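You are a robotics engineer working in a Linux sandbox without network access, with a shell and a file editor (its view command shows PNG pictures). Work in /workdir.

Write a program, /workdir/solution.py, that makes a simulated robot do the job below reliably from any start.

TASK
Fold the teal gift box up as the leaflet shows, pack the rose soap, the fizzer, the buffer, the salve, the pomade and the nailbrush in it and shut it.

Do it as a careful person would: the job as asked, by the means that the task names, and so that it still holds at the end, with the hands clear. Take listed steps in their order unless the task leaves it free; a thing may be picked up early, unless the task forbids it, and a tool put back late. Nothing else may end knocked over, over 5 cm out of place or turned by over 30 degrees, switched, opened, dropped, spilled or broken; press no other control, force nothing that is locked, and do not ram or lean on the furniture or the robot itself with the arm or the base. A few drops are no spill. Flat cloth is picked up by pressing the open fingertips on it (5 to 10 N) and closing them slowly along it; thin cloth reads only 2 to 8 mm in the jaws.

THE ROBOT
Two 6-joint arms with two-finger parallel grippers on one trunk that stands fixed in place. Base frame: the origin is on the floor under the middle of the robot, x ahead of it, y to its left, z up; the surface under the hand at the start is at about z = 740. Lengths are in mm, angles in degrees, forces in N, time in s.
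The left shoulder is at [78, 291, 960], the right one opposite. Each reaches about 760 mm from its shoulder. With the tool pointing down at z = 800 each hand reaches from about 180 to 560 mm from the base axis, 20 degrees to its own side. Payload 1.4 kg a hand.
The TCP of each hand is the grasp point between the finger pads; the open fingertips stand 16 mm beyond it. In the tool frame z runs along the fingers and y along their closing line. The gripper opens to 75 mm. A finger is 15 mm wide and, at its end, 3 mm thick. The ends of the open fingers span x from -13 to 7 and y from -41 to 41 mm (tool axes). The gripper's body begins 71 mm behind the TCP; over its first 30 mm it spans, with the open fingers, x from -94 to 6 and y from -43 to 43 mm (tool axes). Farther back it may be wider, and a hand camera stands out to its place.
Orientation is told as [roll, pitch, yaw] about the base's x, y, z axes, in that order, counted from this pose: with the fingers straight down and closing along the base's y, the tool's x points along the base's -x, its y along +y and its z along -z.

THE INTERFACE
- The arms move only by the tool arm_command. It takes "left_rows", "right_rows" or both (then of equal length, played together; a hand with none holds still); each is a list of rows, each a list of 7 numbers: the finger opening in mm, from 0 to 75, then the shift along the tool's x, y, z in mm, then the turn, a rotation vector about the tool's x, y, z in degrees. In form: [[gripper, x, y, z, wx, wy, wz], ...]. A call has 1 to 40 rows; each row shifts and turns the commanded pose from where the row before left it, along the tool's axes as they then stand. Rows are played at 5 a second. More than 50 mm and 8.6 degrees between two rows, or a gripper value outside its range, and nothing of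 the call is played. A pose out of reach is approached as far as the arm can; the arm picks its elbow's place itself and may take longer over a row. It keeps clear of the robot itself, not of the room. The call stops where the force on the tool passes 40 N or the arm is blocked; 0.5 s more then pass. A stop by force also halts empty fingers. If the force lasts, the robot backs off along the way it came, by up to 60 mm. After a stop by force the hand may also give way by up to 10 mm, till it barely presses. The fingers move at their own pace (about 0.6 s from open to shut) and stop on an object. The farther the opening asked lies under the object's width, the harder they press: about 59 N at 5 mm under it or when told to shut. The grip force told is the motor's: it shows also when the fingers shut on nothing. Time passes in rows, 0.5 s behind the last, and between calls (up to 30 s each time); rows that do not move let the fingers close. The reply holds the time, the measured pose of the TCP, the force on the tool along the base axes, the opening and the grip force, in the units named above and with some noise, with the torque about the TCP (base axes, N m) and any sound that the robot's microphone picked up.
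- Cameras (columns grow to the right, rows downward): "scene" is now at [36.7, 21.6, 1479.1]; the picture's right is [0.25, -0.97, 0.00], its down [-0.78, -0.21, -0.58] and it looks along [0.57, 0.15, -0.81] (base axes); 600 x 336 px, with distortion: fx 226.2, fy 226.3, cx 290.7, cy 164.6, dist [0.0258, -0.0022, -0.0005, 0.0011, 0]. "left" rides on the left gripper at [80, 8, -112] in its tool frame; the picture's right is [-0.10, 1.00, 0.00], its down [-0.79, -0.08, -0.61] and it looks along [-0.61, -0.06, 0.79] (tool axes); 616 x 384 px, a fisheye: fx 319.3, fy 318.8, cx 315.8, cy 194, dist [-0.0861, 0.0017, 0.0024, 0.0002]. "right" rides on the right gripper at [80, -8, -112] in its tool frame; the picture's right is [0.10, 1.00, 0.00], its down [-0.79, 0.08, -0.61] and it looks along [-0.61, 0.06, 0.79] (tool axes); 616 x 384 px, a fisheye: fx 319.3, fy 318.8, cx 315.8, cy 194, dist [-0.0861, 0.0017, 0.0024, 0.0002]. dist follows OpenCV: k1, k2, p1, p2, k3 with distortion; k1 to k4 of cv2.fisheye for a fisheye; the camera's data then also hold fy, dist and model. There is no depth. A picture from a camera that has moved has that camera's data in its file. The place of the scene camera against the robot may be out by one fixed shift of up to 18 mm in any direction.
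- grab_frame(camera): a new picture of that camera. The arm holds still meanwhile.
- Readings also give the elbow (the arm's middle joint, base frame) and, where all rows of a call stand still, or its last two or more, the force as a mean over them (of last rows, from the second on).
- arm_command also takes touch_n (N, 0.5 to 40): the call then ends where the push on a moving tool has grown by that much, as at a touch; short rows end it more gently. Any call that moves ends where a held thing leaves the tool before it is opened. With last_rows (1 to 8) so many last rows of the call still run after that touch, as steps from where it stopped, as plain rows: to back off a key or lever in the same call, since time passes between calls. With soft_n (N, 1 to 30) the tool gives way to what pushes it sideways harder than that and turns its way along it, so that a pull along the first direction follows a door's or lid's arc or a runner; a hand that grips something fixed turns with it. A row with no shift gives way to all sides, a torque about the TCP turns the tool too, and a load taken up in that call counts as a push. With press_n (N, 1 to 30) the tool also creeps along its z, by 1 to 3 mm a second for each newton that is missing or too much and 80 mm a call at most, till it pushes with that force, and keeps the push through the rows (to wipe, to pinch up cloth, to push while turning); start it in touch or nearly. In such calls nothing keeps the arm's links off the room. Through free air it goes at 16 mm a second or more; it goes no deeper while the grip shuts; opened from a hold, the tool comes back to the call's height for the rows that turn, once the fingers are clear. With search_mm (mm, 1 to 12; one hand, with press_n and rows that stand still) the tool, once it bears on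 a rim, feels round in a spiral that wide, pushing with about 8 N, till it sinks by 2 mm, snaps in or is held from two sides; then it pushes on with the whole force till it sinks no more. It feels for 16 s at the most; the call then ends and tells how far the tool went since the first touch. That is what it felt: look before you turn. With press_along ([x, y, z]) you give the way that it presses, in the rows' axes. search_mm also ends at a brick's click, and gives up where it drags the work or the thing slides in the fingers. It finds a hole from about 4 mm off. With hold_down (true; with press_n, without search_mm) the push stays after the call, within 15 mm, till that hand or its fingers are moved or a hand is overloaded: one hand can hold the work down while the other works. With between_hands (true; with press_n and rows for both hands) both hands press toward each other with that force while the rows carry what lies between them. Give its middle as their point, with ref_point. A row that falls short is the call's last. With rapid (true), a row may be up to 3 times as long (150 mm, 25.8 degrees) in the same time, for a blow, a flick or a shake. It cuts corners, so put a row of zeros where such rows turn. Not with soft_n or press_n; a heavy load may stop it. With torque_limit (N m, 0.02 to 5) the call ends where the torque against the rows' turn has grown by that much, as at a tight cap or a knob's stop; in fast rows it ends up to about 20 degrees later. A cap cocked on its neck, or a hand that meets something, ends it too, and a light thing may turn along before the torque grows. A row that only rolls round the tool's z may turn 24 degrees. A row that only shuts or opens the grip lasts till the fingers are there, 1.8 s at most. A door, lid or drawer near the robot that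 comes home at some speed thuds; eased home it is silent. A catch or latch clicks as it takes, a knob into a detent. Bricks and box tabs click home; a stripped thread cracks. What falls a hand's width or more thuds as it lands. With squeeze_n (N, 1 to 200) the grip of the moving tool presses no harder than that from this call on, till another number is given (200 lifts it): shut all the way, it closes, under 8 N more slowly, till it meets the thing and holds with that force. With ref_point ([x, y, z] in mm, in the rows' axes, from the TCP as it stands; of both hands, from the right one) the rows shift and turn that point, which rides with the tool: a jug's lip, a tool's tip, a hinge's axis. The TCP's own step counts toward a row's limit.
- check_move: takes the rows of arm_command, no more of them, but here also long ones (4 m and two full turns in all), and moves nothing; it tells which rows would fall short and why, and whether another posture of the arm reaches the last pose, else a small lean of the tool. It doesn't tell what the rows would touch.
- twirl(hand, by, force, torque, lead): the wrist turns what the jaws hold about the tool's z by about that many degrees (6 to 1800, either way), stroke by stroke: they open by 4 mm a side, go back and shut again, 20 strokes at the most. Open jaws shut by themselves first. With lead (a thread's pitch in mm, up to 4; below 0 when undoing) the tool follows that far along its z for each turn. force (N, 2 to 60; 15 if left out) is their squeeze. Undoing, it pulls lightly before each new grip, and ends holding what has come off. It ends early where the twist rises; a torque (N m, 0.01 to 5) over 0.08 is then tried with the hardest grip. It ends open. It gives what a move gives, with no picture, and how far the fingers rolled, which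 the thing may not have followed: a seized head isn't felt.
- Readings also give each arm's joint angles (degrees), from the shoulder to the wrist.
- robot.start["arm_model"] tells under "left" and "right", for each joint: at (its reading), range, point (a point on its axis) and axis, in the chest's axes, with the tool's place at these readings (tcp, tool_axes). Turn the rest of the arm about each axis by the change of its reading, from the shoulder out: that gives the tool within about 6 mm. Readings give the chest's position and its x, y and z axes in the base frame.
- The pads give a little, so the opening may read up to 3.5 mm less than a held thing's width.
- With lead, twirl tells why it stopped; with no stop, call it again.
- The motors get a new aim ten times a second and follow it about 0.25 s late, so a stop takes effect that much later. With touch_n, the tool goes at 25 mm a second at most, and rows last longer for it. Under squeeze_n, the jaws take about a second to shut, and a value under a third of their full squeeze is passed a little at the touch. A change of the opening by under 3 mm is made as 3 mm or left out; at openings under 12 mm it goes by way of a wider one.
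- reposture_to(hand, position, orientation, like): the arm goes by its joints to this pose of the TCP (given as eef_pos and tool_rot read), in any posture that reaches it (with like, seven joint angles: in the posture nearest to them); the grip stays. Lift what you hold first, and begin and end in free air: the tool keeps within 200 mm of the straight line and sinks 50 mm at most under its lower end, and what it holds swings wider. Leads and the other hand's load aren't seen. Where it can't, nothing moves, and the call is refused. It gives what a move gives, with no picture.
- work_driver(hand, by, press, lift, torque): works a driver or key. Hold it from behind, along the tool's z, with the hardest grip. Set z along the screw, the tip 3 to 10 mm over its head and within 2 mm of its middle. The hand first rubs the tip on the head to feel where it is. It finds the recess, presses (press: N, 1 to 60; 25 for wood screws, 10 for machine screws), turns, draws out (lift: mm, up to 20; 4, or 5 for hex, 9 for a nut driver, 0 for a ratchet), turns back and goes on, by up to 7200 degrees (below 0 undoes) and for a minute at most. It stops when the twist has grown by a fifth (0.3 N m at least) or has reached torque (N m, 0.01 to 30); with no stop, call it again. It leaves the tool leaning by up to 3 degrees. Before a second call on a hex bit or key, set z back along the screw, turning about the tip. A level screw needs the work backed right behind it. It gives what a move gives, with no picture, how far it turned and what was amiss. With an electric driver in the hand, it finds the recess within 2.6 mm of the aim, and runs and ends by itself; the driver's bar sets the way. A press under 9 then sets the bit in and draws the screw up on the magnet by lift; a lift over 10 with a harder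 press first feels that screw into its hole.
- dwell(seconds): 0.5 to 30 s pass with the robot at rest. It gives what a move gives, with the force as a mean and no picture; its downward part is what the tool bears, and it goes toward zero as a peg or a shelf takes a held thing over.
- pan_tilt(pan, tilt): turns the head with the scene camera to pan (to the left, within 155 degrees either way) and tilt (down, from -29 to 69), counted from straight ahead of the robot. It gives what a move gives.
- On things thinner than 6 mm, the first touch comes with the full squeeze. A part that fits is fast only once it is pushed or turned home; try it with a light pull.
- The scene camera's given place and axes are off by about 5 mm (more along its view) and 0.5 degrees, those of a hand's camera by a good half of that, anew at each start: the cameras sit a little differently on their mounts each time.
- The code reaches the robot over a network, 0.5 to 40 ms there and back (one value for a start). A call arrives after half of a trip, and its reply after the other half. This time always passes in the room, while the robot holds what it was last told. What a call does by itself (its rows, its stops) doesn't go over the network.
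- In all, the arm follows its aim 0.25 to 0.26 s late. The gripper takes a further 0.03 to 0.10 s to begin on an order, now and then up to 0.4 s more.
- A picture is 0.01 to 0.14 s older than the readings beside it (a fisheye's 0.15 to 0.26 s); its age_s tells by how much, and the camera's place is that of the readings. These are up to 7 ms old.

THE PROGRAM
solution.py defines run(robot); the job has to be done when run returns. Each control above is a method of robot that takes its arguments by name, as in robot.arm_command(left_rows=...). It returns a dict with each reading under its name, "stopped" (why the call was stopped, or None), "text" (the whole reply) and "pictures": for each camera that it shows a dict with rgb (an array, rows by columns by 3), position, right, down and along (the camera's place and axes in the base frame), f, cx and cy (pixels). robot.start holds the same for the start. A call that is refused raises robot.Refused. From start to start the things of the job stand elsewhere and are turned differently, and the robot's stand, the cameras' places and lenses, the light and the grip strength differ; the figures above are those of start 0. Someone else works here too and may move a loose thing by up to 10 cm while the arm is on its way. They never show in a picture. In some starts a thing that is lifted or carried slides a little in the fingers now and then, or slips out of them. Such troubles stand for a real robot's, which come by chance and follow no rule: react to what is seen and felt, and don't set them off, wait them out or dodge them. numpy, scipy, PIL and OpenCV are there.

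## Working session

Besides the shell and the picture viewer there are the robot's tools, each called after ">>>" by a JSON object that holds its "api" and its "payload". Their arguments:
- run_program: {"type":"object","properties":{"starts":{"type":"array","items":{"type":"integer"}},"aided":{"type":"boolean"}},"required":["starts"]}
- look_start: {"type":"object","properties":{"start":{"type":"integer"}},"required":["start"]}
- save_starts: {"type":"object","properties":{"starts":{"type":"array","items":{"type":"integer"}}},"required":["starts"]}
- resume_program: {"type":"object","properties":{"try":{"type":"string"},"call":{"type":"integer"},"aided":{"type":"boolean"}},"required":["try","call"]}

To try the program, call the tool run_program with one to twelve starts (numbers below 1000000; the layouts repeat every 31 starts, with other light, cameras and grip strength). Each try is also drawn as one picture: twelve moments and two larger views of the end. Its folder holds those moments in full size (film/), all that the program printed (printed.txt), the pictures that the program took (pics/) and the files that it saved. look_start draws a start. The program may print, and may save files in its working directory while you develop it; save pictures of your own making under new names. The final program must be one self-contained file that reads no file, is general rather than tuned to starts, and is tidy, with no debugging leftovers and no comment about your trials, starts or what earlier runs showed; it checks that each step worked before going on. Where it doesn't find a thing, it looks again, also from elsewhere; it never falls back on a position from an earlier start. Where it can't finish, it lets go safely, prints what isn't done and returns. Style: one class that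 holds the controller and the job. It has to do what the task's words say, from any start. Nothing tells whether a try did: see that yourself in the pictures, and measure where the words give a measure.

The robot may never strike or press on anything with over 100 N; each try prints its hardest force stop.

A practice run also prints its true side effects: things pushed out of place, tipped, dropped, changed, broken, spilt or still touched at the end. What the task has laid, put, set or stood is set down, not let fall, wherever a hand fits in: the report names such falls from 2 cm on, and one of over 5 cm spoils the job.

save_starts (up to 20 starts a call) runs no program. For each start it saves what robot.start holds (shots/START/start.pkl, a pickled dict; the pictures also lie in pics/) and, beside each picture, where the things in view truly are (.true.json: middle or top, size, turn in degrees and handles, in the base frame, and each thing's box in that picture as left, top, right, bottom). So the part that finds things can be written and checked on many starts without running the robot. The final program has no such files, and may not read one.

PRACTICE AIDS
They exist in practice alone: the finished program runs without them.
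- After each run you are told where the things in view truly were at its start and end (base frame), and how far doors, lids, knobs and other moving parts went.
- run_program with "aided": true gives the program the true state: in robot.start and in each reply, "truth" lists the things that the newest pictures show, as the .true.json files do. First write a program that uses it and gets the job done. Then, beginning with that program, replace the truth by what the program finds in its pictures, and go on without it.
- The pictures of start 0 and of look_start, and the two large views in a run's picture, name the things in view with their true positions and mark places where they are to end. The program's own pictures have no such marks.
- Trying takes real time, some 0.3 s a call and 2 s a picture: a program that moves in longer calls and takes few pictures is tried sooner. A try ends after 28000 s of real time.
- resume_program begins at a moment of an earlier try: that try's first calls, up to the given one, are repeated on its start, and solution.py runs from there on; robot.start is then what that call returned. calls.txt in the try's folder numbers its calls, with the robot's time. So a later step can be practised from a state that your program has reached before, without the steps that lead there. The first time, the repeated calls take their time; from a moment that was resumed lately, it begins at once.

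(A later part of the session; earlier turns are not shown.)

>>> {"api": "run_program", "payload": {"starts": [420,432,439,446,461,479,487,498,505,524,545,547]}}

```text
start 420: the program ran to its end; ended at 2122 s after 1139 calls; force stops 0; side effects: none; picture: runs/122_start420/film.png
truly, at the start (base frame, mm): teal gift box middle [460.0, -58.0, 741.0], turned -9.0 degrees; rose soap middle [344.0, -332.0, 750.0], turned 90.0 degrees; teal gift box inside top [460.0, -56.0, 743.0], turned -9.0 degrees; fizzer middle [609.0, -259.0, 750.0], turned 14.0 degrees; buffer middle [435.0, 316.0, 750.0], turned -31.0 degrees; salve middle [548.0, -398.0, 749.0], turned -157.0 degrees; pomade middle [750.0, 245.0, 749.0], turned -99.0 degrees; nailbrush middle [309.0, 229.0, 750.0], turned 114.0 degrees; teal gift box left back ear middle [357.0, 65.0, 741.0], turned to 0.0 degrees (shut 90.0, open 0.0); teal gift box left front ear middle [324.0, -145.0, 741.0], turned to -0.0 degrees (shut 90.0, open 0.0); teal gift box wall top middle [439.0, -190.0, 741.0], turned to -0.0 degrees (shut 90.0, open 0.0); teal gift box inner wall middle [435.0, -217.0, 741.0], turned to -0.0 degrees (shut 90.0, open 0.0); teal gift box front wall middle [444.0, -163.0, 741.0], turned to -0.0 degrees (shut 90.0, open 0.0); teal gift box left lid wing middle [383.0, 167.0, 741.0], turned to 0.0 degrees (shut 90.0, open 0.0); teal gift box left side middle [340.0, -39.0, 741.0], turned to 0.0 degrees (shut 90.0, open 0.0); teal gift box back wall middle [477.0, 47.0, 741.0], turned to -0.0 degrees (shut 90.0, open 0.0)
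truly, at the end (base frame, mm): teal gift box middle [392.0, -77.0, 741.0], turned 0.0 degrees; teal gift box inside top [392.0, -76.0, 743.0], turned 0.0 degrees; buffer middle [444.0, -55.0, 753.0], turned -90.0 degrees; pomade middle [389.0, -48.0, 752.0], turned -99.0 degrees; nailbrush middle [336.0, -50.0, 753.0], turned 89.0 degrees; teal gift box left front ear middle [324.0, -156.0, 766.0], turned to 89.6 degrees (shut 90.0, open 0.0); teal gift box wall top middle [392.0, -156.0, 791.0], turned to 87.9 degrees (shut 90.0, open 0.0); teal gift box front wall middle [392.0, -159.0, 766.0], turned to 89.4 degrees (shut 90.0, open 0.0); teal gift box inner wall middle [392.0, -152.0, 767.0], turned to 91.3 degrees (shut 90.0, open 0.0)
truly, parts that move: teal gift box left back ear turns from 90 (shut) to 0 (open) degrees: 0 at the start, -13.9 to 172 on the way, 89.6 at the end; teal gift box left front ear turns from 90 (shut) to 0 (open) degrees: -0 at the start, -14 to 144.4 on the way, 89.6 at the end; teal gift box wall top turns from 90 (shut) to 0 (open) degrees: -0 at the start, -0.6 to 89.5 on the way, 87.9 at the end; teal gift box inner wall turns from 90 (shut) to 0 (open) degrees: -0 at the start, -0 to 127 on the way, 91.3 at the end; teal gift box front wall turns from 90 (shut) to 0 (open) degrees: -0 at the start, -1.1 to 92 on the way, 89.4 at the end; teal gift box left lid wing turns from 90 (shut) to 0 (open) degrees: 0 at the start, 0 to 164.9 on the way, 90.2 at the end; teal gift box left side turns from 90 (shut) to 0 (open) degrees: 0 at the start, 0 to 141.3 on the way, 89.2 at the end; teal gift box back wall turns from 90 (shut) to 0 (open) degrees: -0 at the start, -1.6 to 90.6 on the way, 87.6 at the end
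DONE

start 432: the program ran to its end; ended at 2144 s after 1115 calls; force stops 0; side effects: none; picture: runs/122_start432/film.png
truly, at the start (base frame, mm): teal gift box middle [417.0, -123.0, 741.0], turned 2.0 degrees; rose soap middle [292.0, -339.0, 750.0], turned 51.0 degrees; teal gift box inside top [417.0, -121.0, 743.0], turned 2.0 degrees; fizzer middle [405.0, -369.0, 750.0], turned -40.0 degrees; buffer middle [558.0, 159.0, 750.0], turned -54.0 degrees; salve middle [665.0, -253.0, 749.0], turned -148.0 degrees; pomade middle [323.0, 267.0, 749.0], turned -31.0 degrees; nailbrush middle [469.0, 305.0, 750.0], turned 12.0 degrees; teal gift box left front ear middle [300.0, -234.0, 741.0], turned to -0.0 degrees (shut 90.0, open 0.0); teal gift box front wall middle [421.0, -229.0, 741.0], turned to -0.0 degrees (shut 90.0, open 0.0); teal gift box wall top middle [421.0, -257.0, 741.0], turned to -0.0 degrees (shut 90.0, open 0.0); teal gift box left side middle [296.0, -127.0, 741.0], turned to 0.0 degrees (shut 90.0, open 0.0); teal gift box inner wall middle [422.0, -285.0, 741.0], turned to -0.0 degrees (shut 90.0, open 0.0); teal gift box left back ear middle [293.0, -21.0, 741.0], turned to 0.0 degrees (shut 90.0, open 0.0); teal gift box right front ear middle [542.0, -227.0, 741.0], turned to -0.0 degrees (shut 90.0, open 0.0); teal gift box back wall middle [414.0, -17.0, 741.0], turned to -0.0 degrees (shut 90.0, open 0.0)
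truly, at the end (base frame, mm): teal gift box middle [384.0, -77.0, 741.0], turned 1.0 degrees; teal gift box inside top [384.0, -75.0, 743.0], turned 1.0 degrees; buffer middle [438.0, -55.0, 753.0], turned 91.0 degrees; pomade middle [383.0, -44.0, 752.0], turned -120.0 degrees; nailbrush middle [326.0, -50.0, 753.0], turned -89.0 degrees; teal gift box left front ear middle [317.0, -156.0, 766.0], turned to 89.6 degrees (shut 90.0, open 0.0); teal gift box wall top middle [385.0, -155.0, 791.0], turned to 88.6 degrees (shut 90.0, open 0.0); teal gift box front wall middle [385.0, -159.0, 766.0], turned to 89.4 degrees (shut 90.0, open 0.0); teal gift box inner wall middle [385.0, -152.0, 767.0], turned to 90.6 degrees (shut 90.0, open 0.0); teal gift box lid flap middle [385.0, -147.0, 769.0], turned to 86.5 degrees (shut 90.0, open 0.0)
truly, parts that move: teal gift box left front ear turns from 90 (shut) to 0 (open) degrees: -0 at the start, -4.5 to 144.5 on the way, 89.6 at the end; teal gift box front wall turns from 90 (shut) to 0 (open) degrees: -0 at the start, -0.5 to 93.8 on the way, 89.4 at the end; teal gift box wall top turns from 90 (shut) to 0 (open) degrees: -0 at the start, -0.5 to 90.1 on the way, 88.6 at the end; teal gift box left side turns from 90 (shut) to 0 (open) degrees: 0 at the start, 0 to 137.2 on the way, 89.2 at the end; teal gift box inner wall turns from 90 (shut) to 0 (open) degrees: -0 at the start, -0 to 125.1 on the way, 90.6 at the end; teal gift box left back ear turns from 90 (shut) to 0 (open) degrees: 0 at the start, -4.5 to 172 on the way, 89.5 at the end; teal gift box right front ear turns from 90 (shut) to 0 (open) degrees: -0 at the start, -16.7 to 147.2 on the way, 89.6 at the end; teal gift box back wall turns from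 90 (shut) to 0 (open) degrees: -0 at the start, -0.4 to 90.6 on the way, 87.5 at the end
DONE

start 439: the program ran to its end; ended at 2257 s after 1212 calls; force stops 0; side effects: none; picture: runs/122_start439/film.png
truly, at the start (base frame, mm): teal gift box middle [433.0, -56.0, 741.0], turned -179.0 degrees; rose soap middle [587.0, -453.0, 750.0], turned -76.0 degrees; teal gift box inside top [433.0, -57.0, 743.0], turned -179.0 degrees; fizzer middle [392.0, -531.0, 750.0], turned 71.0 degrees; buffer middle [429.0, 189.0, 750.0], turned -11.0 degrees; salve middle [323.0, -353.0, 749.0], turned -65.0 degrees; pomade middle [256.0, 18.0, 749.0], turned 12.0 degrees; nailbrush middle [502.0, 289.0, 750.0], turned -123.0 degrees; teal gift box right front ear middle [310.0, 49.0, 741.0], turned to -0.0 degrees (shut 90.0, open 0.0); teal gift box right side middle [312.0, -58.0, 741.0], turned to 0.0 degrees (shut 90.0, open 0.0); teal gift box front wall middle [431.0, 51.0, 741.0], turned to -0.0 degrees (shut 90.0, open 0.0); teal gift box wall top middle [431.0, 78.0, 741.0], turned to -0.0 degrees (shut 90.0, open 0.0); teal gift box inner wall middle [430.0, 106.0, 741.0], turned to 0.0 degrees (shut 90.0, open 0.0); teal gift box right back ear middle [315.0, -164.0, 741.0], turned to 0.0 degrees (shut 90.0, open 0.0); teal gift box back wall middle [436.0, -162.0, 741.0], turned to -0.0 degrees (shut 90.0, open 0.0); teal gift box left front ear middle [552.0, 54.0, 741.0], turned to -0.0 degrees (shut 90.0, open 0.0)
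truly, at the end (base frame, mm): teal gift box middle [387.0, 75.0, 741.0], turned 180.0 degrees; teal gift box right front ear middle [320.0, 153.0, 766.0], turned to 89.6 degrees (shut 90.0, open 0.0); teal gift box wall top middle [388.0, 153.0, 791.0], turned to 87.7 degrees (shut 90.0, open 0.0); teal gift box front wall middle [388.0, 157.0, 766.0], turned to 89.4 degrees (shut 90.0, open 0.0); teal gift box inner wall middle [388.0, 149.0, 767.0], turned to 91.4 degrees (shut 90.0, open 0.0)
truly, parts that move: teal gift box right front ear turns from 90 (shut) to 0 (open) degrees: -0 at the start, -9.7 to 145.6 on the way, 89.6 at the end; teal gift box right side turns from 90 (shut) to 0 (open) degrees: 0 at the start, 0 to 139.2 on the way, 89.2 at the end; teal gift box front wall turns from 90 (shut) to 0 (open) degrees: -0 at the start, -0.5 to 93 on the way, 89.4 at the end; teal gift box wall top turns from 90 (shut) to 0 (open) degrees: -0 at the start, -0.5 to 89.3 on the way, 87.7 at the end; teal gift box inner wall turns from 90 (shut) to 0 (open) degrees: 0 at the start, 0 to 126.3 on the way, 91.4 at the end; teal gift box right back ear turns from 90 (shut) to 0 (open) degrees: 0 at the start, -9.7 to 172 on the way, 89.5 at the end; teal gift box back wall turns from 90 (shut) to 0 (open) degrees: -0 at the start, -0.6 to 90.6 on the way, 87.5 at the end; teal gift box left front ear turns from 90 (shut) to 0 (open) degrees: -0 at the start, -7.3 to 147.2 on the way, 89.6 at the end
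DONE 187 inspect: the rose soap is not whe

start 446: the program ran to its end; ended at 2434 s after 1293 calls; force stops 1, the hardest at 40 N; side effects: none; picture: runs/122_start446/film.png
truly, at the start (base frame, mm): teal gift box middle [499.0, -114.0, 741.0], turned 19.0 degrees; rose soap middle [381.0, -390.0, 750.0], turned -98.0 degrees; teal gift box inside top [499.0, -113.0, 743.0], turned 19.0 degrees; fizzer middle [679.0, -433.0, 750.0], turned 132.0 degrees; buffer middle [654.0, 161.0, 750.0], turned 159.0 degrees; salve middle [331.0, -245.0, 749.0], turned 129.0 degrees; pomade middle [343.0, 252.0, 749.0], turned 152.0 degrees; nailbrush middle [443.0, 278.0, 750.0], turned 61.0 degrees; teal gift box left lid wing middle [327.0, 49.0, 741.0], turned to 0.0 degrees (shut 90.0, open 0.0); teal gift box lid flap middle [401.0, 173.0, 741.0], turned to 0.0 degrees (shut 90.0, open 0.0); teal gift box lid middle [433.0, 82.0, 741.0], turned to 0.0 degrees (shut 90.0, open 0.0); teal gift box left back ear middle [351.0, -53.0, 741.0], turned to 0.0 degrees (shut 90.0, open 0.0); teal gift box left side middle [385.0, -153.0, 741.0], turned to 0.0 degrees (shut 90.0, open 0.0); teal gift box back wall middle [465.0, -14.0, 741.0], turned to -0.0 degrees (shut 90.0, open 0.0); teal gift box left front ear middle [419.0, -255.0, 741.0], turned to -0.0 degrees (shut 90.0, open 0.0); teal gift box right lid wing middle [537.0, 121.0, 741.0], turned to 0.0 degrees (shut 90.0, open 0.0)
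truly, at the end (base frame, mm): teal gift box middle [391.0, -93.0, 741.0], turned 0.0 degrees; teal gift box inside top [391.0, -91.0, 743.0], turned 0.0 degrees; buffer middle [443.0, -69.0, 753.0], turned 90.0 degrees; pomade middle [387.0, -59.0, 752.0], turned 62.0 degrees; nailbrush middle [332.0, -71.0, 753.0], turned -90.0 degrees; teal gift box left front ear middle [323.0, -171.0, 766.0], turned to 89.6 degrees (shut 90.0, open 0.0); teal gift box wall top middle [391.0, -171.0, 791.0], turned to 88.3 degrees (shut 90.0, open 0.0); teal gift box front wall middle [391.0, -174.0, 766.0], turned to 89.4 degrees (shut 90.0, open 0.0); teal gift box inner wall middle [391.0, -167.0, 767.0], turned to 90.9 degrees (shut 90.0, open 0.0); teal gift box lid flap middle [391.0, -163.0, 767.0], turned to 86.1 degrees (shut 90.0, open 0.0)
truly, parts that move: teal gift box left lid wing turns from 90 (shut) to 0 (open) degrees: 0 at the start, 0 to 160.8 on the way, 91.8 at the end; teal gift box lid flap turns from 90 (shut) to 0 (open) degrees: 0 at the start, 0 to 113.2 on the way, 86.1 at the end; teal gift box lid turns from 90 (shut) to 0 (open) degrees: 0 at the start, -0.5 to 93.6 on the way, 93.6 at the end; teal gift box left back ear turns from 90 (shut) to 0 (open) degrees: 0 at the start, -9.6 to 172 on the way, 91.6 at the end; teal gift box left side turns from 90 (shut) to 0 (open) degrees: 0 at the start, 0 to 139.1 on the way, 89.2 at the end; teal gift box back wall turns from 90 (shut) to 0 (open) degrees: -0 at the start, -1.1 to 90.6 on the way, 87.8 at the end; teal gift box left front ear turns from 90 (shut) to 0 (open) degrees: -0 at the start, -9.6 to 145.2 on the way, 89.6 at the end; teal gift box right lid wing turns from 90 (shut) to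 0 (open) degrees: 0 at the start, 0 to 164.5 on the way, 89.9 at the end
DONE 464 heed: force at 40 N (the readi; 1229 bring_lid_over: the lid does not come ov

start 461: the program ran to its end; ended at 2217 s after 1173 calls; force stops 0; side effects: none; picture: runs/122_start461/film.png
truly, at the start (base frame, mm): teal gift box middle [443.0, -57.0, 741.0], turned -4.0 degrees; rose soap middle [521.0, -359.0, 750.0], turned 127.0 degrees; teal gift box inside top [443.0, -56.0, 743.0], turned -4.0 degrees; fizzer middle [363.0, -293.0, 750.0], turned 160.0 degrees; buffer middle [272.0, 157.0, 750.0], turned -61.0 degrees; salve middle [506.0, -479.0, 749.0], turned -135.0 degrees; pomade middle [700.0, 76.0, 749.0], turned -127.0 degrees; nailbrush middle [420.0, 318.0, 750.0], turned -139.0 degrees; teal gift box inner wall middle [432.0, -218.0, 741.0], turned to -0.0 degrees (shut 90.0, open 0.0); teal gift box left front ear middle [315.0, -156.0, 741.0], turned to -0.0 degrees (shut 90.0, open 0.0); teal gift box wall top middle [434.0, -191.0, 741.0], turned to -0.0 degrees (shut 90.0, open 0.0); teal gift box front wall middle [436.0, -163.0, 741.0], turned to -0.0 degrees (shut 90.0, open 0.0); teal gift box left back ear middle [330.0, 57.0, 741.0], turned to 0.0 degrees (shut 90.0, open 0.0); teal gift box left lid wing middle [347.0, 160.0, 741.0], turned to 0.0 degrees (shut 90.0, open 0.0); teal gift box left side middle [322.0, -49.0, 741.0], turned to 0.0 degrees (shut 90.0, open 0.0); teal gift box back wall middle [450.0, 49.0, 741.0], turned to -0.0 degrees (shut 90.0, open 0.0)
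truly, at the end (base frame, mm): teal gift box middle [400.0, -73.0, 741.0], turned 0.0 degrees; teal gift box inside top [400.0, -72.0, 743.0], turned 0.0 degrees; buffer middle [450.0, -45.0, 753.0], turned 90.0 degrees; pomade middle [395.0, -38.0, 752.0], turned 113.0 degrees; nailbrush middle [341.0, -51.0, 753.0], turned 90.0 degrees; teal gift box left front ear middle [332.0, -152.0, 766.0], turned to 89.6 degrees (shut 90.0, open 0.0); teal gift box wall top middle [400.0, -152.0, 791.0], turned to 88.2 degrees (shut 90.0, open 0.0); teal gift box front wall middle [400.0, -155.0, 766.0], turned to 89.4 degrees (shut 90.0, open 0.0); teal gift box inner wall middle [400.0, -148.0, 767.0], turned to 90.9 degrees (shut 90.0, open 0.0); teal gift box lid flap middle [400.0, -143.0, 766.0], turned to 85.5 degrees (shut 90.0, open 0.0)
truly, parts that move: teal gift box inner wall turns from 90 (shut) to 0 (open) degrees: -0 at the start, -0 to 127.4 on the way, 90.9 at the end; teal gift box left front ear turns from 90 (shut) to 0 (open) degrees: -0 at the start, -10.3 to 146.8 on the way, 89.6 at the end; teal gift box wall top turns from 90 (shut) to 0 (open) degrees: -0 at the start, -0.7 to 89.7 on the way, 88.2 at the end; teal gift box front wall turns from 90 (shut) to 0 (open) degrees: -0 at the start, -2.2 to 91.9 on the way, 89.4 at the end; teal gift box left back ear turns from 90 (shut) to 0 (open) degrees: 0 at the start, -10.3 to 172 on the way, 89.5 at the end; teal gift box left lid wing turns from 90 (shut) to 0 (open) degrees: 0 at the start, 0 to 165.6 on the way, 91.5 at the end; teal gift box left side turns from 90 (shut) to 0 (open) degrees: 0 at the start, 0 to 139.5 on the way, 89.2 at the end; teal gift box back wall turns from 90 (shut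) to 0 (open) degrees: -0 at the start, -0.6 to 90.6 on the way, 87.6 at the end
DONE 141 check_hold: the nailbrush is not hel

start 479: the program ran to its end; ended at 2114 s after 1102 calls; force stops 0; side effects: none; picture: runs/122_start479/film.png
truly, at the start (base frame, mm): teal gift box middle [429.0, -81.0, 741.0], turned 1.0 degrees; rose soap middle [385.0, -423.0, 750.0], turned 63.0 degrees; teal gift box inside top [429.0, -79.0, 743.0], turned 1.0 degrees; fizzer middle [559.0, -481.0, 750.0], turned 73.0 degrees; buffer middle [626.0, 115.0, 750.0], turned 73.0 degrees; salve middle [372.0, -505.0, 749.0], turned 54.0 degrees; pomade middle [696.0, 252.0, 749.0], turned 81.0 degrees; nailbrush middle [463.0, 329.0, 750.0], turned 66.0 degrees; teal gift box lid flap middle [424.0, 223.0, 741.0], turned to 0.0 degrees (shut 90.0, open 0.0); teal gift box left lid wing middle [315.0, 128.0, 741.0], turned to 0.0 degrees (shut 90.0, open 0.0); teal gift box lid middle [425.0, 126.0, 741.0], turned to 0.0 degrees (shut 90.0, open 0.0); teal gift box left front ear middle [310.0, -190.0, 741.0], turned to -0.0 degrees (shut 90.0, open 0.0); teal gift box inner wall middle [432.0, -242.0, 741.0], turned to -0.0 degrees (shut 90.0, open 0.0); teal gift box right lid wing middle [536.0, 132.0, 741.0], turned to 0.0 degrees (shut 90.0, open 0.0); teal gift box wall top middle [432.0, -215.0, 741.0], turned to -0.0 degrees (shut 90.0, open 0.0)
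truly, at the end (base frame, mm): teal gift box middle [393.0, -72.0, 741.0], turned 0.0 degrees; teal gift box inside top [393.0, -70.0, 743.0], turned 0.0 degrees; buffer middle [448.0, -49.0, 753.0], turned -90.0 degrees; pomade middle [393.0, -42.0, 752.0], turned 82.0 degrees; nailbrush middle [338.0, -45.0, 753.0], turned -90.0 degrees; teal gift box left front ear middle [326.0, -151.0, 766.0], turned to 89.6 degrees (shut 90.0, open 0.0); teal gift box wall top middle [393.0, -151.0, 791.0], turned to 87.4 degrees (shut 90.0, open 0.0); teal gift box front wall middle [393.0, -154.0, 766.0], turned to 89.4 degrees (shut 90.0, open 0.0); teal gift box inner wall middle [393.0, -147.0, 767.0], turned to 91.8 degrees (shut 90.0, open 0.0); teal gift box lid flap middle [393.0, -142.0, 768.0], turned to 86.5 degrees (shut 90.0, open 0.0)
truly, parts that move: teal gift box lid flap turns from 90 (shut) to 0 (open) degrees: 0 at the start, 0 to 105.8 on the way, 86.5 at the end; teal gift box left lid wing turns from 90 (shut) to 0 (open) degrees: 0 at the start, 0 to 167.6 on the way, 90.7 at the end; teal gift box lid turns from 90 (shut) to 0 (open) degrees: 0 at the start, -0.6 to 93.2 on the way, 93.2 at the end; teal gift box left front ear turns from 90 (shut) to 0 (open) degrees: -0 at the start, -4.4 to 144 on the way, 89.6 at the end; teal gift box inner wall turns from 90 (shut) to 0 (open) degrees: -0 at the start, -0 to 126.8 on the way, 91.8 at the end; teal gift box right lid wing turns from 90 (shut) to 0 (open) degrees: 0 at the start, 0 to 164.3 on the way, 89.6 at the end; teal gift box wall top turns from 90 (shut) to 0 (open) degrees: -0 at the start, -0.4 to 88.9 on the way, 87.4 at the end; teal gift box front wall turns from 90 (shut) to 0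 (open) degrees: -0 at the start, -0.8 to 92.1 on the way, 89.4 at the end
DONE

start 487: the program ran to its end; ended at 2221 s after 1199 calls; force stops 0; side effects: none; picture: runs/122_start487/film.png
truly, at the start (base frame, mm): teal gift box middle [485.0, -43.0, 741.0], turned 24.0 degrees; rose soap middle [529.0, -315.0, 750.0], turned -180.0 degrees; teal gift box inside top [484.0, -41.0, 743.0], turned 24.0 degrees; fizzer middle [374.0, -251.0, 750.0], turned -115.0 degrees; buffer middle [338.0, 372.0, 750.0], turned 32.0 degrees; salve middle [656.0, -262.0, 749.0], turned 178.0 degrees; pomade middle [517.0, 337.0, 749.0], turned -15.0 degrees; nailbrush middle [629.0, 410.0, 750.0], turned 33.0 degrees; teal gift box left side middle [374.0, -93.0, 741.0], turned to 0.0 degrees (shut 90.0, open 0.0); teal gift box left back ear middle [331.0, 4.0, 741.0], turned to 0.0 degrees (shut 90.0, open 0.0); teal gift box left lid wing middle [297.0, 103.0, 741.0], turned to 0.0 degrees (shut 90.0, open 0.0); teal gift box left front ear middle [419.0, -191.0, 741.0], turned to -0.0 degrees (shut 90.0, open 0.0); teal gift box lid middle [399.0, 146.0, 741.0], turned to -0.0 degrees (shut 90.0, open 0.0); teal gift box lid flap middle [360.0, 234.0, 741.0], turned to 0.0 degrees (shut 90.0, open 0.0); teal gift box back wall middle [441.0, 54.0, 741.0], turned to -0.0 degrees (shut 90.0, open 0.0); teal gift box front wall middle [528.0, -140.0, 741.0], turned to -0.0 degrees (shut 90.0, open 0.0)
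truly, at the end (base frame, mm): teal gift box middle [394.0, -79.0, 741.0], turned 0.0 degrees; teal gift box inside top [394.0, -77.0, 743.0], turned 0.0 degrees; buffer middle [447.0, -52.0, 753.0], turned -90.0 degrees; pomade middle [390.0, -46.0, 752.0], turned -105.0 degrees; nailbrush middle [336.0, -54.0, 753.0], turned -90.0 degrees; teal gift box left front ear middle [326.0, -157.0, 766.0], turned to 89.6 degrees (shut 90.0, open 0.0); teal gift box wall top middle [394.0, -158.0, 791.0], turned to 87.9 degrees (shut 90.0, open 0.0); teal gift box front wall middle [394.0, -161.0, 766.0], turned to 89.4 degrees (shut 90.0, open 0.0); teal gift box inner wall middle [394.0, -154.0, 767.0], turned to 91.2 degrees (shut 90.0, open 0.0); teal gift box lid flap middle [394.0, -149.0, 768.0], turned to 86.2 degrees (shut 90.0, open 0.0)
truly, parts that move: teal gift box left side turns from 90 (shut) to 0 (open) degrees: 0 at the start, 0 to 139.7 on the way, 89.2 at the end; teal gift box left back ear turns from 90 (shut) to 0 (open) degrees: 0 at the start, -10.7 to 172 on the way, 89.5 at the end; teal gift box left lid wing turns from 90 (shut) to 0 (open) degrees: 0 at the start, 0 to 162.7 on the way, 92.6 at the end; teal gift box left front ear turns from 90 (shut) to 0 (open) degrees: -0 at the start, -10.7 to 143.3 on the way, 89.6 at the end; teal gift box lid turns from 90 (shut) to 0 (open) degrees: -0 at the start, -0.5 to 93.4 on the way, 93.4 at the end; teal gift box lid flap turns from 90 (shut) to 0 (open) degrees: 0 at the start, 0 to 105.3 on the way, 86.2 at the end; teal gift box back wall turns from 90 (shut) to 0 (open) degrees: -0 at the start, -0.4 to 90.6 on the way, 87.5 at the end; teal gift box front wall turns from 90 (shut)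 to 0 (open) degrees: -0 at the start, -1.1 to 92.3 on the way, 89.4 at the end
DONE 1060 check_hold: the rose soap is not hel

start 498: the program ran to its end; ended at 2042 s after 1085 calls; force stops 0; side effects: none; picture: runs/122_start498/film.png
truly, at the start (base frame, mm): teal gift box middle [447.0, -156.0, 741.0], turned 22.0 degrees; rose soap middle [428.0, -426.0, 750.0], turned 95.0 degrees; teal gift box inside top [446.0, -154.0, 743.0], turned 22.0 degrees; fizzer middle [527.0, -429.0, 750.0], turned -99.0 degrees; buffer middle [571.0, 340.0, 750.0], turned 3.0 degrees; salve middle [697.0, -213.0, 749.0], turned -26.0 degrees; pomade middle [540.0, 148.0, 749.0], turned -155.0 degrees; nailbrush middle [330.0, 322.0, 750.0], turned -87.0 degrees; teal gift box left side middle [334.0, -200.0, 741.0], turned to 0.0 degrees (shut 90.0, open 0.0); teal gift box left front ear middle [373.0, -300.0, 741.0], turned to -0.0 degrees (shut 90.0, open 0.0); teal gift box left back ear middle [295.0, -102.0, 741.0], turned to 0.0 degrees (shut 90.0, open 0.0); teal gift box front wall middle [486.0, -255.0, 741.0], turned to -0.0 degrees (shut 90.0, open 0.0); teal gift box wall top middle [496.0, -281.0, 741.0], turned to -0.0 degrees (shut 90.0, open 0.0); teal gift box back wall middle [407.0, -57.0, 741.0], turned to -0.0 degrees (shut 90.0, open 0.0); teal gift box inner wall middle [506.0, -306.0, 741.0], turned to -0.0 degrees (shut 90.0, open 0.0); teal gift box left lid wing middle [266.0, -1.0, 741.0], turned to 0.0 degrees (shut 90.0, open 0.0)
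truly, at the end (base frame, mm): teal gift box middle [394.0, -73.0, 741.0], turned -1.0 degrees; teal gift box inside top [394.0, -72.0, 743.0], turned -1.0 degrees; buffer middle [447.0, -45.0, 753.0], turned -91.0 degrees; pomade middle [391.0, -42.0, 752.0], turned 145.0 degrees; nailbrush middle [337.0, -44.0, 753.0], turned 89.0 degrees; teal gift box left front ear middle [326.0, -151.0, 766.0], turned to 89.6 degrees (shut 90.0, open 0.0); teal gift box wall top middle [394.0, -152.0, 791.0], turned to 87.9 degrees (shut 90.0, open 0.0); teal gift box front wall middle [394.0, -155.0, 766.0], turned to 89.4 degrees (shut 90.0, open 0.0); teal gift box inner wall middle [394.0, -148.0, 767.0], turned to 91.2 degrees (shut 90.0, open 0.0); teal gift box lid flap middle [394.0, -144.0, 766.0], turned to 86.2 degrees (shut 90.0, open 0.0)
truly, parts that move: teal gift box left side turns from 90 (shut) to 0 (open) degrees: 0 at the start, 0 to 140.2 on the way, 89.2 at the end; teal gift box left front ear turns from 90 (shut) to 0 (open) degrees: -0 at the start, -8.9 to 145.2 on the way, 89.6 at the end; teal gift box left back ear turns from 90 (shut) to 0 (open) degrees: 0 at the start, -8.9 to 172 on the way, 90.8 at the end; teal gift box front wall turns from 90 (shut) to 0 (open) degrees: -0 at the start, -0.8 to 91.2 on the way, 89.4 at the end; teal gift box wall top turns from 90 (shut) to 0 (open) degrees: -0 at the start, -0.5 to 89.5 on the way, 87.9 at the end; teal gift box back wall turns from 90 (shut) to 0 (open) degrees: -0 at the start, -1.1 to 90.6 on the way, 87.9 at the end; teal gift box inner wall turns from 90 (shut) to 0 (open) degrees: -0 at the start, -0 to 126.7 on the way, 91.2 at the end; teal gift box left lid wing turns from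 90 (shut) to 0 (open) degrees: 0 at the start, 0 to 160.8 on the way, 91.7 at the end
DONE 123 inspect: the fizzer is not where

start 505: the program ran to its end; ended at 2219 s after 1203 calls; force stops 0; side effects: none; picture: runs/122_start505/film.png
truly, at the start (base frame, mm): teal gift box middle [508.0, -153.0, 741.0], turned -10.0 degrees; rose soap middle [376.0, -388.0, 750.0], turned -158.0 degrees; teal gift box inside top [509.0, -151.0, 743.0], turned -10.0 degrees; fizzer middle [592.0, -390.0, 750.0], turned -36.0 degrees; buffer middle [524.0, 260.0, 750.0], turned -82.0 degrees; salve middle [492.0, -395.0, 749.0], turned 113.0 degrees; pomade middle [770.0, 147.0, 749.0], turned 130.0 degrees; nailbrush middle [405.0, 222.0, 750.0], turned 69.0 degrees; teal gift box left back ear middle [408.0, -28.0, 741.0], turned to 0.0 degrees (shut 90.0, open 0.0); teal gift box left lid wing middle [436.0, 74.0, 741.0], turned to 0.0 degrees (shut 90.0, open 0.0); teal gift box left side middle [389.0, -132.0, 741.0], turned to 0.0 degrees (shut 90.0, open 0.0); teal gift box back wall middle [527.0, -48.0, 741.0], turned to -0.0 degrees (shut 90.0, open 0.0); teal gift box lid middle [544.0, 52.0, 741.0], turned to 0.0 degrees (shut 90.0, open 0.0); teal gift box left front ear middle [371.0, -237.0, 741.0], turned to -0.0 degrees (shut 90.0, open 0.0); teal gift box lid flap middle [561.0, 147.0, 741.0], turned to 0.0 degrees (shut 90.0, open 0.0); teal gift box inner wall middle [480.0, -312.0, 741.0], turned to 0.0 degrees (shut 90.0, open 0.0)
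truly, at the end (base frame, mm): teal gift box middle [438.0, -72.0, 741.0], turned -1.0 degrees; teal gift box inside top [438.0, -70.0, 743.0], turned -1.0 degrees; buffer middle [491.0, -48.0, 753.0], turned -91.0 degrees; pomade middle [435.0, -38.0, 752.0], turned 42.0 degrees; nailbrush middle [381.0, -45.0, 753.0], turned -91.0 degrees; teal gift box left front ear middle [370.0, -149.0, 766.0], turned to 89.6 degrees (shut 90.0, open 0.0)
truly, parts that move: teal gift box left back ear turns from 90 (shut) to 0 (open) degrees: 0 at the start, -8.1 to 172 on the way, 89.5 at the end; teal gift box left lid wing turns from 90 (shut) to 0 (open) degrees: 0 at the start, 0 to 163.5 on the way, 92.4 at the end; teal gift box left side turns from 90 (shut) to 0 (open) degrees: 0 at the start, 0 to 138.5 on the way, 89.3 at the end; teal gift box back wall turns from 90 (shut) to 0 (open) degrees: -0 at the start, -6.6 to 90.6 on the way, 87.6 at the end; teal gift box lid turns from 90 (shut) to 0 (open) degrees: 0 at the start, -0.6 to 94.9 on the way, 94.9 at the end; teal gift box left front ear turns from 90 (shut) to 0 (open) degrees: -0 at the start, -8.1 to 146.6 on the way, 89.6 at the end; teal gift box lid flap turns from 90 (shut) to 0 (open) degrees: 0 at the start, 0 to 101.7 on the way, 84.8 at the end; teal gift box inner wall turns from 90 (shut) to 0 (open) degrees: 0 at the start, 0 to 126.2 on the way, 90 at the end
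DONE

start 524: the program ran to its end; ended at 2150 s after 1130 calls; force stops 0; side effects: none; picture: runs/122_start524/film.png
truly, at the start (base frame, mm): teal gift box middle [505.0, -15.0, 741.0], turned -159.0 degrees; rose soap middle [609.0, -392.0, 750.0], turned -147.0 degrees; teal gift box inside top [505.0, -16.0, 743.0], turned -159.0 degrees; fizzer middle [469.0, -455.0, 750.0], turned -122.0 degrees; buffer middle [633.0, 307.0, 750.0], turned 84.0 degrees; salve middle [478.0, -344.0, 749.0], turned -129.0 degrees; pomade middle [449.0, 242.0, 749.0], turned -97.0 degrees; nailbrush middle [456.0, 390.0, 750.0], turned -78.0 degrees; teal gift box right lid wing middle [478.0, -251.0, 741.0], turned to 0.0 degrees (shut 90.0, open 0.0); teal gift box inner wall middle [446.0, 136.0, 741.0], turned to 0.0 degrees (shut 90.0, open 0.0); teal gift box lid flap middle [615.0, -298.0, 741.0], turned to 0.0 degrees (shut 90.0, open 0.0)
truly, at the end (base frame, mm): teal gift box middle [422.0, 72.0, 741.0], turned -179.0 degrees; teal gift box inside top [422.0, 71.0, 743.0], turned -179.0 degrees; teal gift box right front ear middle [353.0, 150.0, 766.0], turned to 89.6 degrees (shut 90.0, open 0.0); teal gift box wall top middle [421.0, 151.0, 791.0], turned to 88.7 degrees (shut 90.0, open 0.0); teal gift box front wall middle [421.0, 154.0, 766.0], turned to 89.4 degrees (shut 90.0, open 0.0)
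truly, parts that move: teal gift box right lid wing turns from 90 (shut) to 0 (open) degrees: 0 at the start, 0 to 158.6 on the way, 90.3 at the end; teal gift box inner wall turns from 90 (shut) to 0 (open) degrees: 0 at the start, 0 to 125.6 on the way, 90.5 at the end; teal gift box lid flap turns from 90 (shut) to 0 (open) degrees: 0 at the start, 0 to 102.8 on the way, 85.7 at the end; teal gift box front wall turns from 90 (shut) to 0 (open) degrees: -0 at the start, -1.6 to 93.1 on the way, 89.4 at the end; teal gift box wall top turns from 90 (shut) to 0 (open) degrees: -0 at the start, -0.2 to 90.1 on the way, 88.7 at the end; teal gift box right side turns from 90 (shut) to 0 (open) degrees: 0 at the start, 0 to 139.5 on the way, 89.3 at the end; teal gift box right front ear turns from 90 (shut) to 0 (open) degrees: -0 at the start, -10 to 146.2 on the way, 89.6 at the end; teal gift box left side turns from 90 (shut) to 0 (open) degrees: 0 at the start, 0 to 140.8 on the way, 89.3 at the end
DONE

start 545: the program ran to its end; ended at 2182 s after 1164 calls; force stops 0; side effects: none; picture: runs/122_start545/film.png
truly, at the start (base frame, mm): teal gift box middle [476.0, -173.0, 741.0], turned 17.0 degrees; rose soap middle [574.0, -479.0, 750.0], turned -62.0 degrees; teal gift box inside top [475.0, -171.0, 743.0], turned 17.0 degrees; fizzer middle [415.0, -474.0, 750.0], turned -132.0 degrees; buffer middle [448.0, 196.0, 750.0], turned -174.0 degrees; salve middle [621.0, -406.0, 749.0], turned 91.0 degrees; pomade middle [629.0, 244.0, 749.0], turned -170.0 degrees; nailbrush middle [646.0, 65.0, 750.0], turned 131.0 degrees; teal gift box left front ear middle [390.0, -310.0, 741.0], turned to -0.0 degrees (shut 90.0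, open 0.0); teal gift box lid flap middle [389.0, 118.0, 741.0], turned to 0.0 degrees (shut 90.0, open 0.0); teal gift box left side middle [359.0, -207.0, 741.0], turned to 0.0 degrees (shut 90.0, open 0.0); teal gift box inner wall middle [522.0, -328.0, 741.0], turned to -0.0 degrees (shut 90.0, open 0.0); teal gift box wall top middle [514.0, -302.0, 741.0], turned to -0.0 degrees (shut 90.0, open 0.0)
truly, at the end (base frame, mm): teal gift box middle [431.0, -83.0, 741.0], turned 0.0 degrees; teal gift box inside top [431.0, -81.0, 743.0], turned 0.0 degrees; buffer middle [486.0, -55.0, 753.0], turned 90.0 degrees; pomade middle [428.0, -52.0, 752.0], turned 68.0 degrees; nailbrush middle [373.0, -58.0, 753.0], turned 90.0 degrees; teal gift box left front ear middle [364.0, -161.0, 766.0], turned to 89.6 degrees (shut 90.0, open 0.0); teal gift box wall top middle [431.0, -161.0, 791.0], turned to 88.1 degrees (shut 90.0, open 0.0)
truly, parts that move: teal gift box left front ear turns from 90 (shut) to 0 (open) degrees: -0 at the start, -8.8 to 144.7 on the way, 89.6 at the end; teal gift box lid flap turns from 90 (shut) to 0 (open) degrees: 0 at the start, 0 to 102.8 on the way, 85.7 at the end; teal gift box left side turns from 90 (shut) to 0 (open) degrees: 0 at the start, 0 to 138.8 on the way, 89.2 at the end; teal gift box inner wall turns from 90 (shut) to 0 (open) degrees: -0 at the start, -0 to 127.3 on the way, 91.1 at the end; teal gift box wall top turns from 90 (shut) to 0 (open) degrees: -0 at the start, -0.4 to 89.6 on the way, 88.1 at the end; teal gift box front wall turns from 90 (shut) to 0 (open) degrees: -0 at the start, -0.2 to 91.4 on the way, 89.4 at the end; teal gift box lid turns from 90 (shut) to 0 (open) degrees: -0 at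 the start, -0.5 to 94 on the way, 94 at the end; teal gift box right lid wing turns from 90 (shut) to 0 (open) degrees: 0 at the start, 0 to 163.9 on the way, 89.2 at the end
DONE 133 check_hold: the rose soap is not hel

start 547: the program ran to its end; ended at 2137 s after 1122 calls; force stops 1, the hardest at 40 N; side effects: none; picture: runs/122_start547/film.png
truly, at the start (base frame, mm): teal gift box middle [438.0, -115.0, 741.0], turned 24.0 degrees; rose soap middle [334.0, -404.0, 750.0], turned -77.0 degrees; teal gift box inside top [438.0, -113.0, 743.0], turned 24.0 degrees; fizzer middle [428.0, -369.0, 750.0], turned -168.0 degrees; buffer middle [549.0, 118.0, 750.0], turned 8.0 degrees; salve middle [296.0, -290.0, 749.0], turned -123.0 degrees; pomade middle [289.0, 243.0, 749.0], turned -172.0 degrees; nailbrush middle [328.0, 423.0, 750.0], turned 144.0 degrees; teal gift box left side middle [328.0, -165.0, 741.0], turned to 0.0 degrees (shut 90.0, open 0.0); teal gift box left front ear middle [373.0, -263.0, 741.0], turned to -0.0 degrees (shut 90.0, open 0.0); teal gift box left back ear middle [285.0, -69.0, 741.0], turned to 0.0 degrees (shut 90.0, open 0.0); teal gift box front wall middle [482.0, -212.0, 741.0], turned to -0.0 degrees (shut 90.0, open 0.0); teal gift box wall top middle [494.0, -237.0, 741.0], turned to -0.0 degrees (shut 90.0, open 0.0); teal gift box inner wall middle [505.0, -262.0, 741.0], turned to -0.0 degrees (shut 90.0, open 0.0); teal gift box back wall middle [394.0, -18.0, 741.0], turned to -0.0 degrees (shut 90.0, open 0.0); teal gift box left lid wing middle [250.0, 31.0, 741.0], turned to 0.0 degrees (shut 90.0, open 0.0)
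truly, at the end (base frame, mm): teal gift box middle [389.0, -83.0, 741.0], turned -1.0 degrees; teal gift box inside top [389.0, -81.0, 743.0], turned -1.0 degrees; buffer middle [442.0, -59.0, 753.0], turned -91.0 degrees; pomade middle [387.0, -48.0, 752.0], turned -82.0 degrees; nailbrush middle [330.0, -54.0, 753.0], turned 89.0 degrees; teal gift box left front ear middle [320.0, -160.0, 766.0], turned to 89.6 degrees (shut 90.0, open 0.0); teal gift box wall top middle [388.0, -161.0, 791.0], turned to 88.0 degrees (shut 90.0, open 0.0); teal gift box front wall middle [388.0, -164.0, 766.0], turned to 89.4 degrees (shut 90.0, open 0.0); teal gift box inner wall middle [388.0, -157.0, 767.0], turned to 91.2 degrees (shut 90.0, open 0.0)
truly, parts that move: teal gift box left side turns from 90 (shut) to 0 (open) degrees: 0 at the start, 0 to 140.1 on the way, 89.2 at the end; teal gift box left front ear turns from 90 (shut) to 0 (open) degrees: -0 at the start, -10.9 to 144.7 on the way, 89.6 at the end; teal gift box left back ear turns from 90 (shut) to 0 (open) degrees: 0 at the start, -10.9 to 172 on the way, 89.5 at the end; teal gift box front wall turns from 90 (shut) to 0 (open) degrees: -0 at the start, -0.4 to 91.9 on the way, 89.4 at the end; teal gift box wall top turns from 90 (shut) to 0 (open) degrees: -0 at the start, -0.4 to 89.6 on the way, 88 at the end; teal gift box inner wall turns from 90 (shut) to 0 (open) degrees: -0 at the start, -0 to 126.5 on the way, 91.2 at the end; teal gift box back wall turns from 90 (shut) to 0 (open) degrees: -0 at the start, -0.6 to 90.6 on the way, 87.6 at the end; teal gift box left lid wing turns from 90 (shut) to 0 (open) degrees: 0 at the start, 0 to 161 on the way, 90.9 at the end
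DONE 225 heed: force at 40 N (the readi
```

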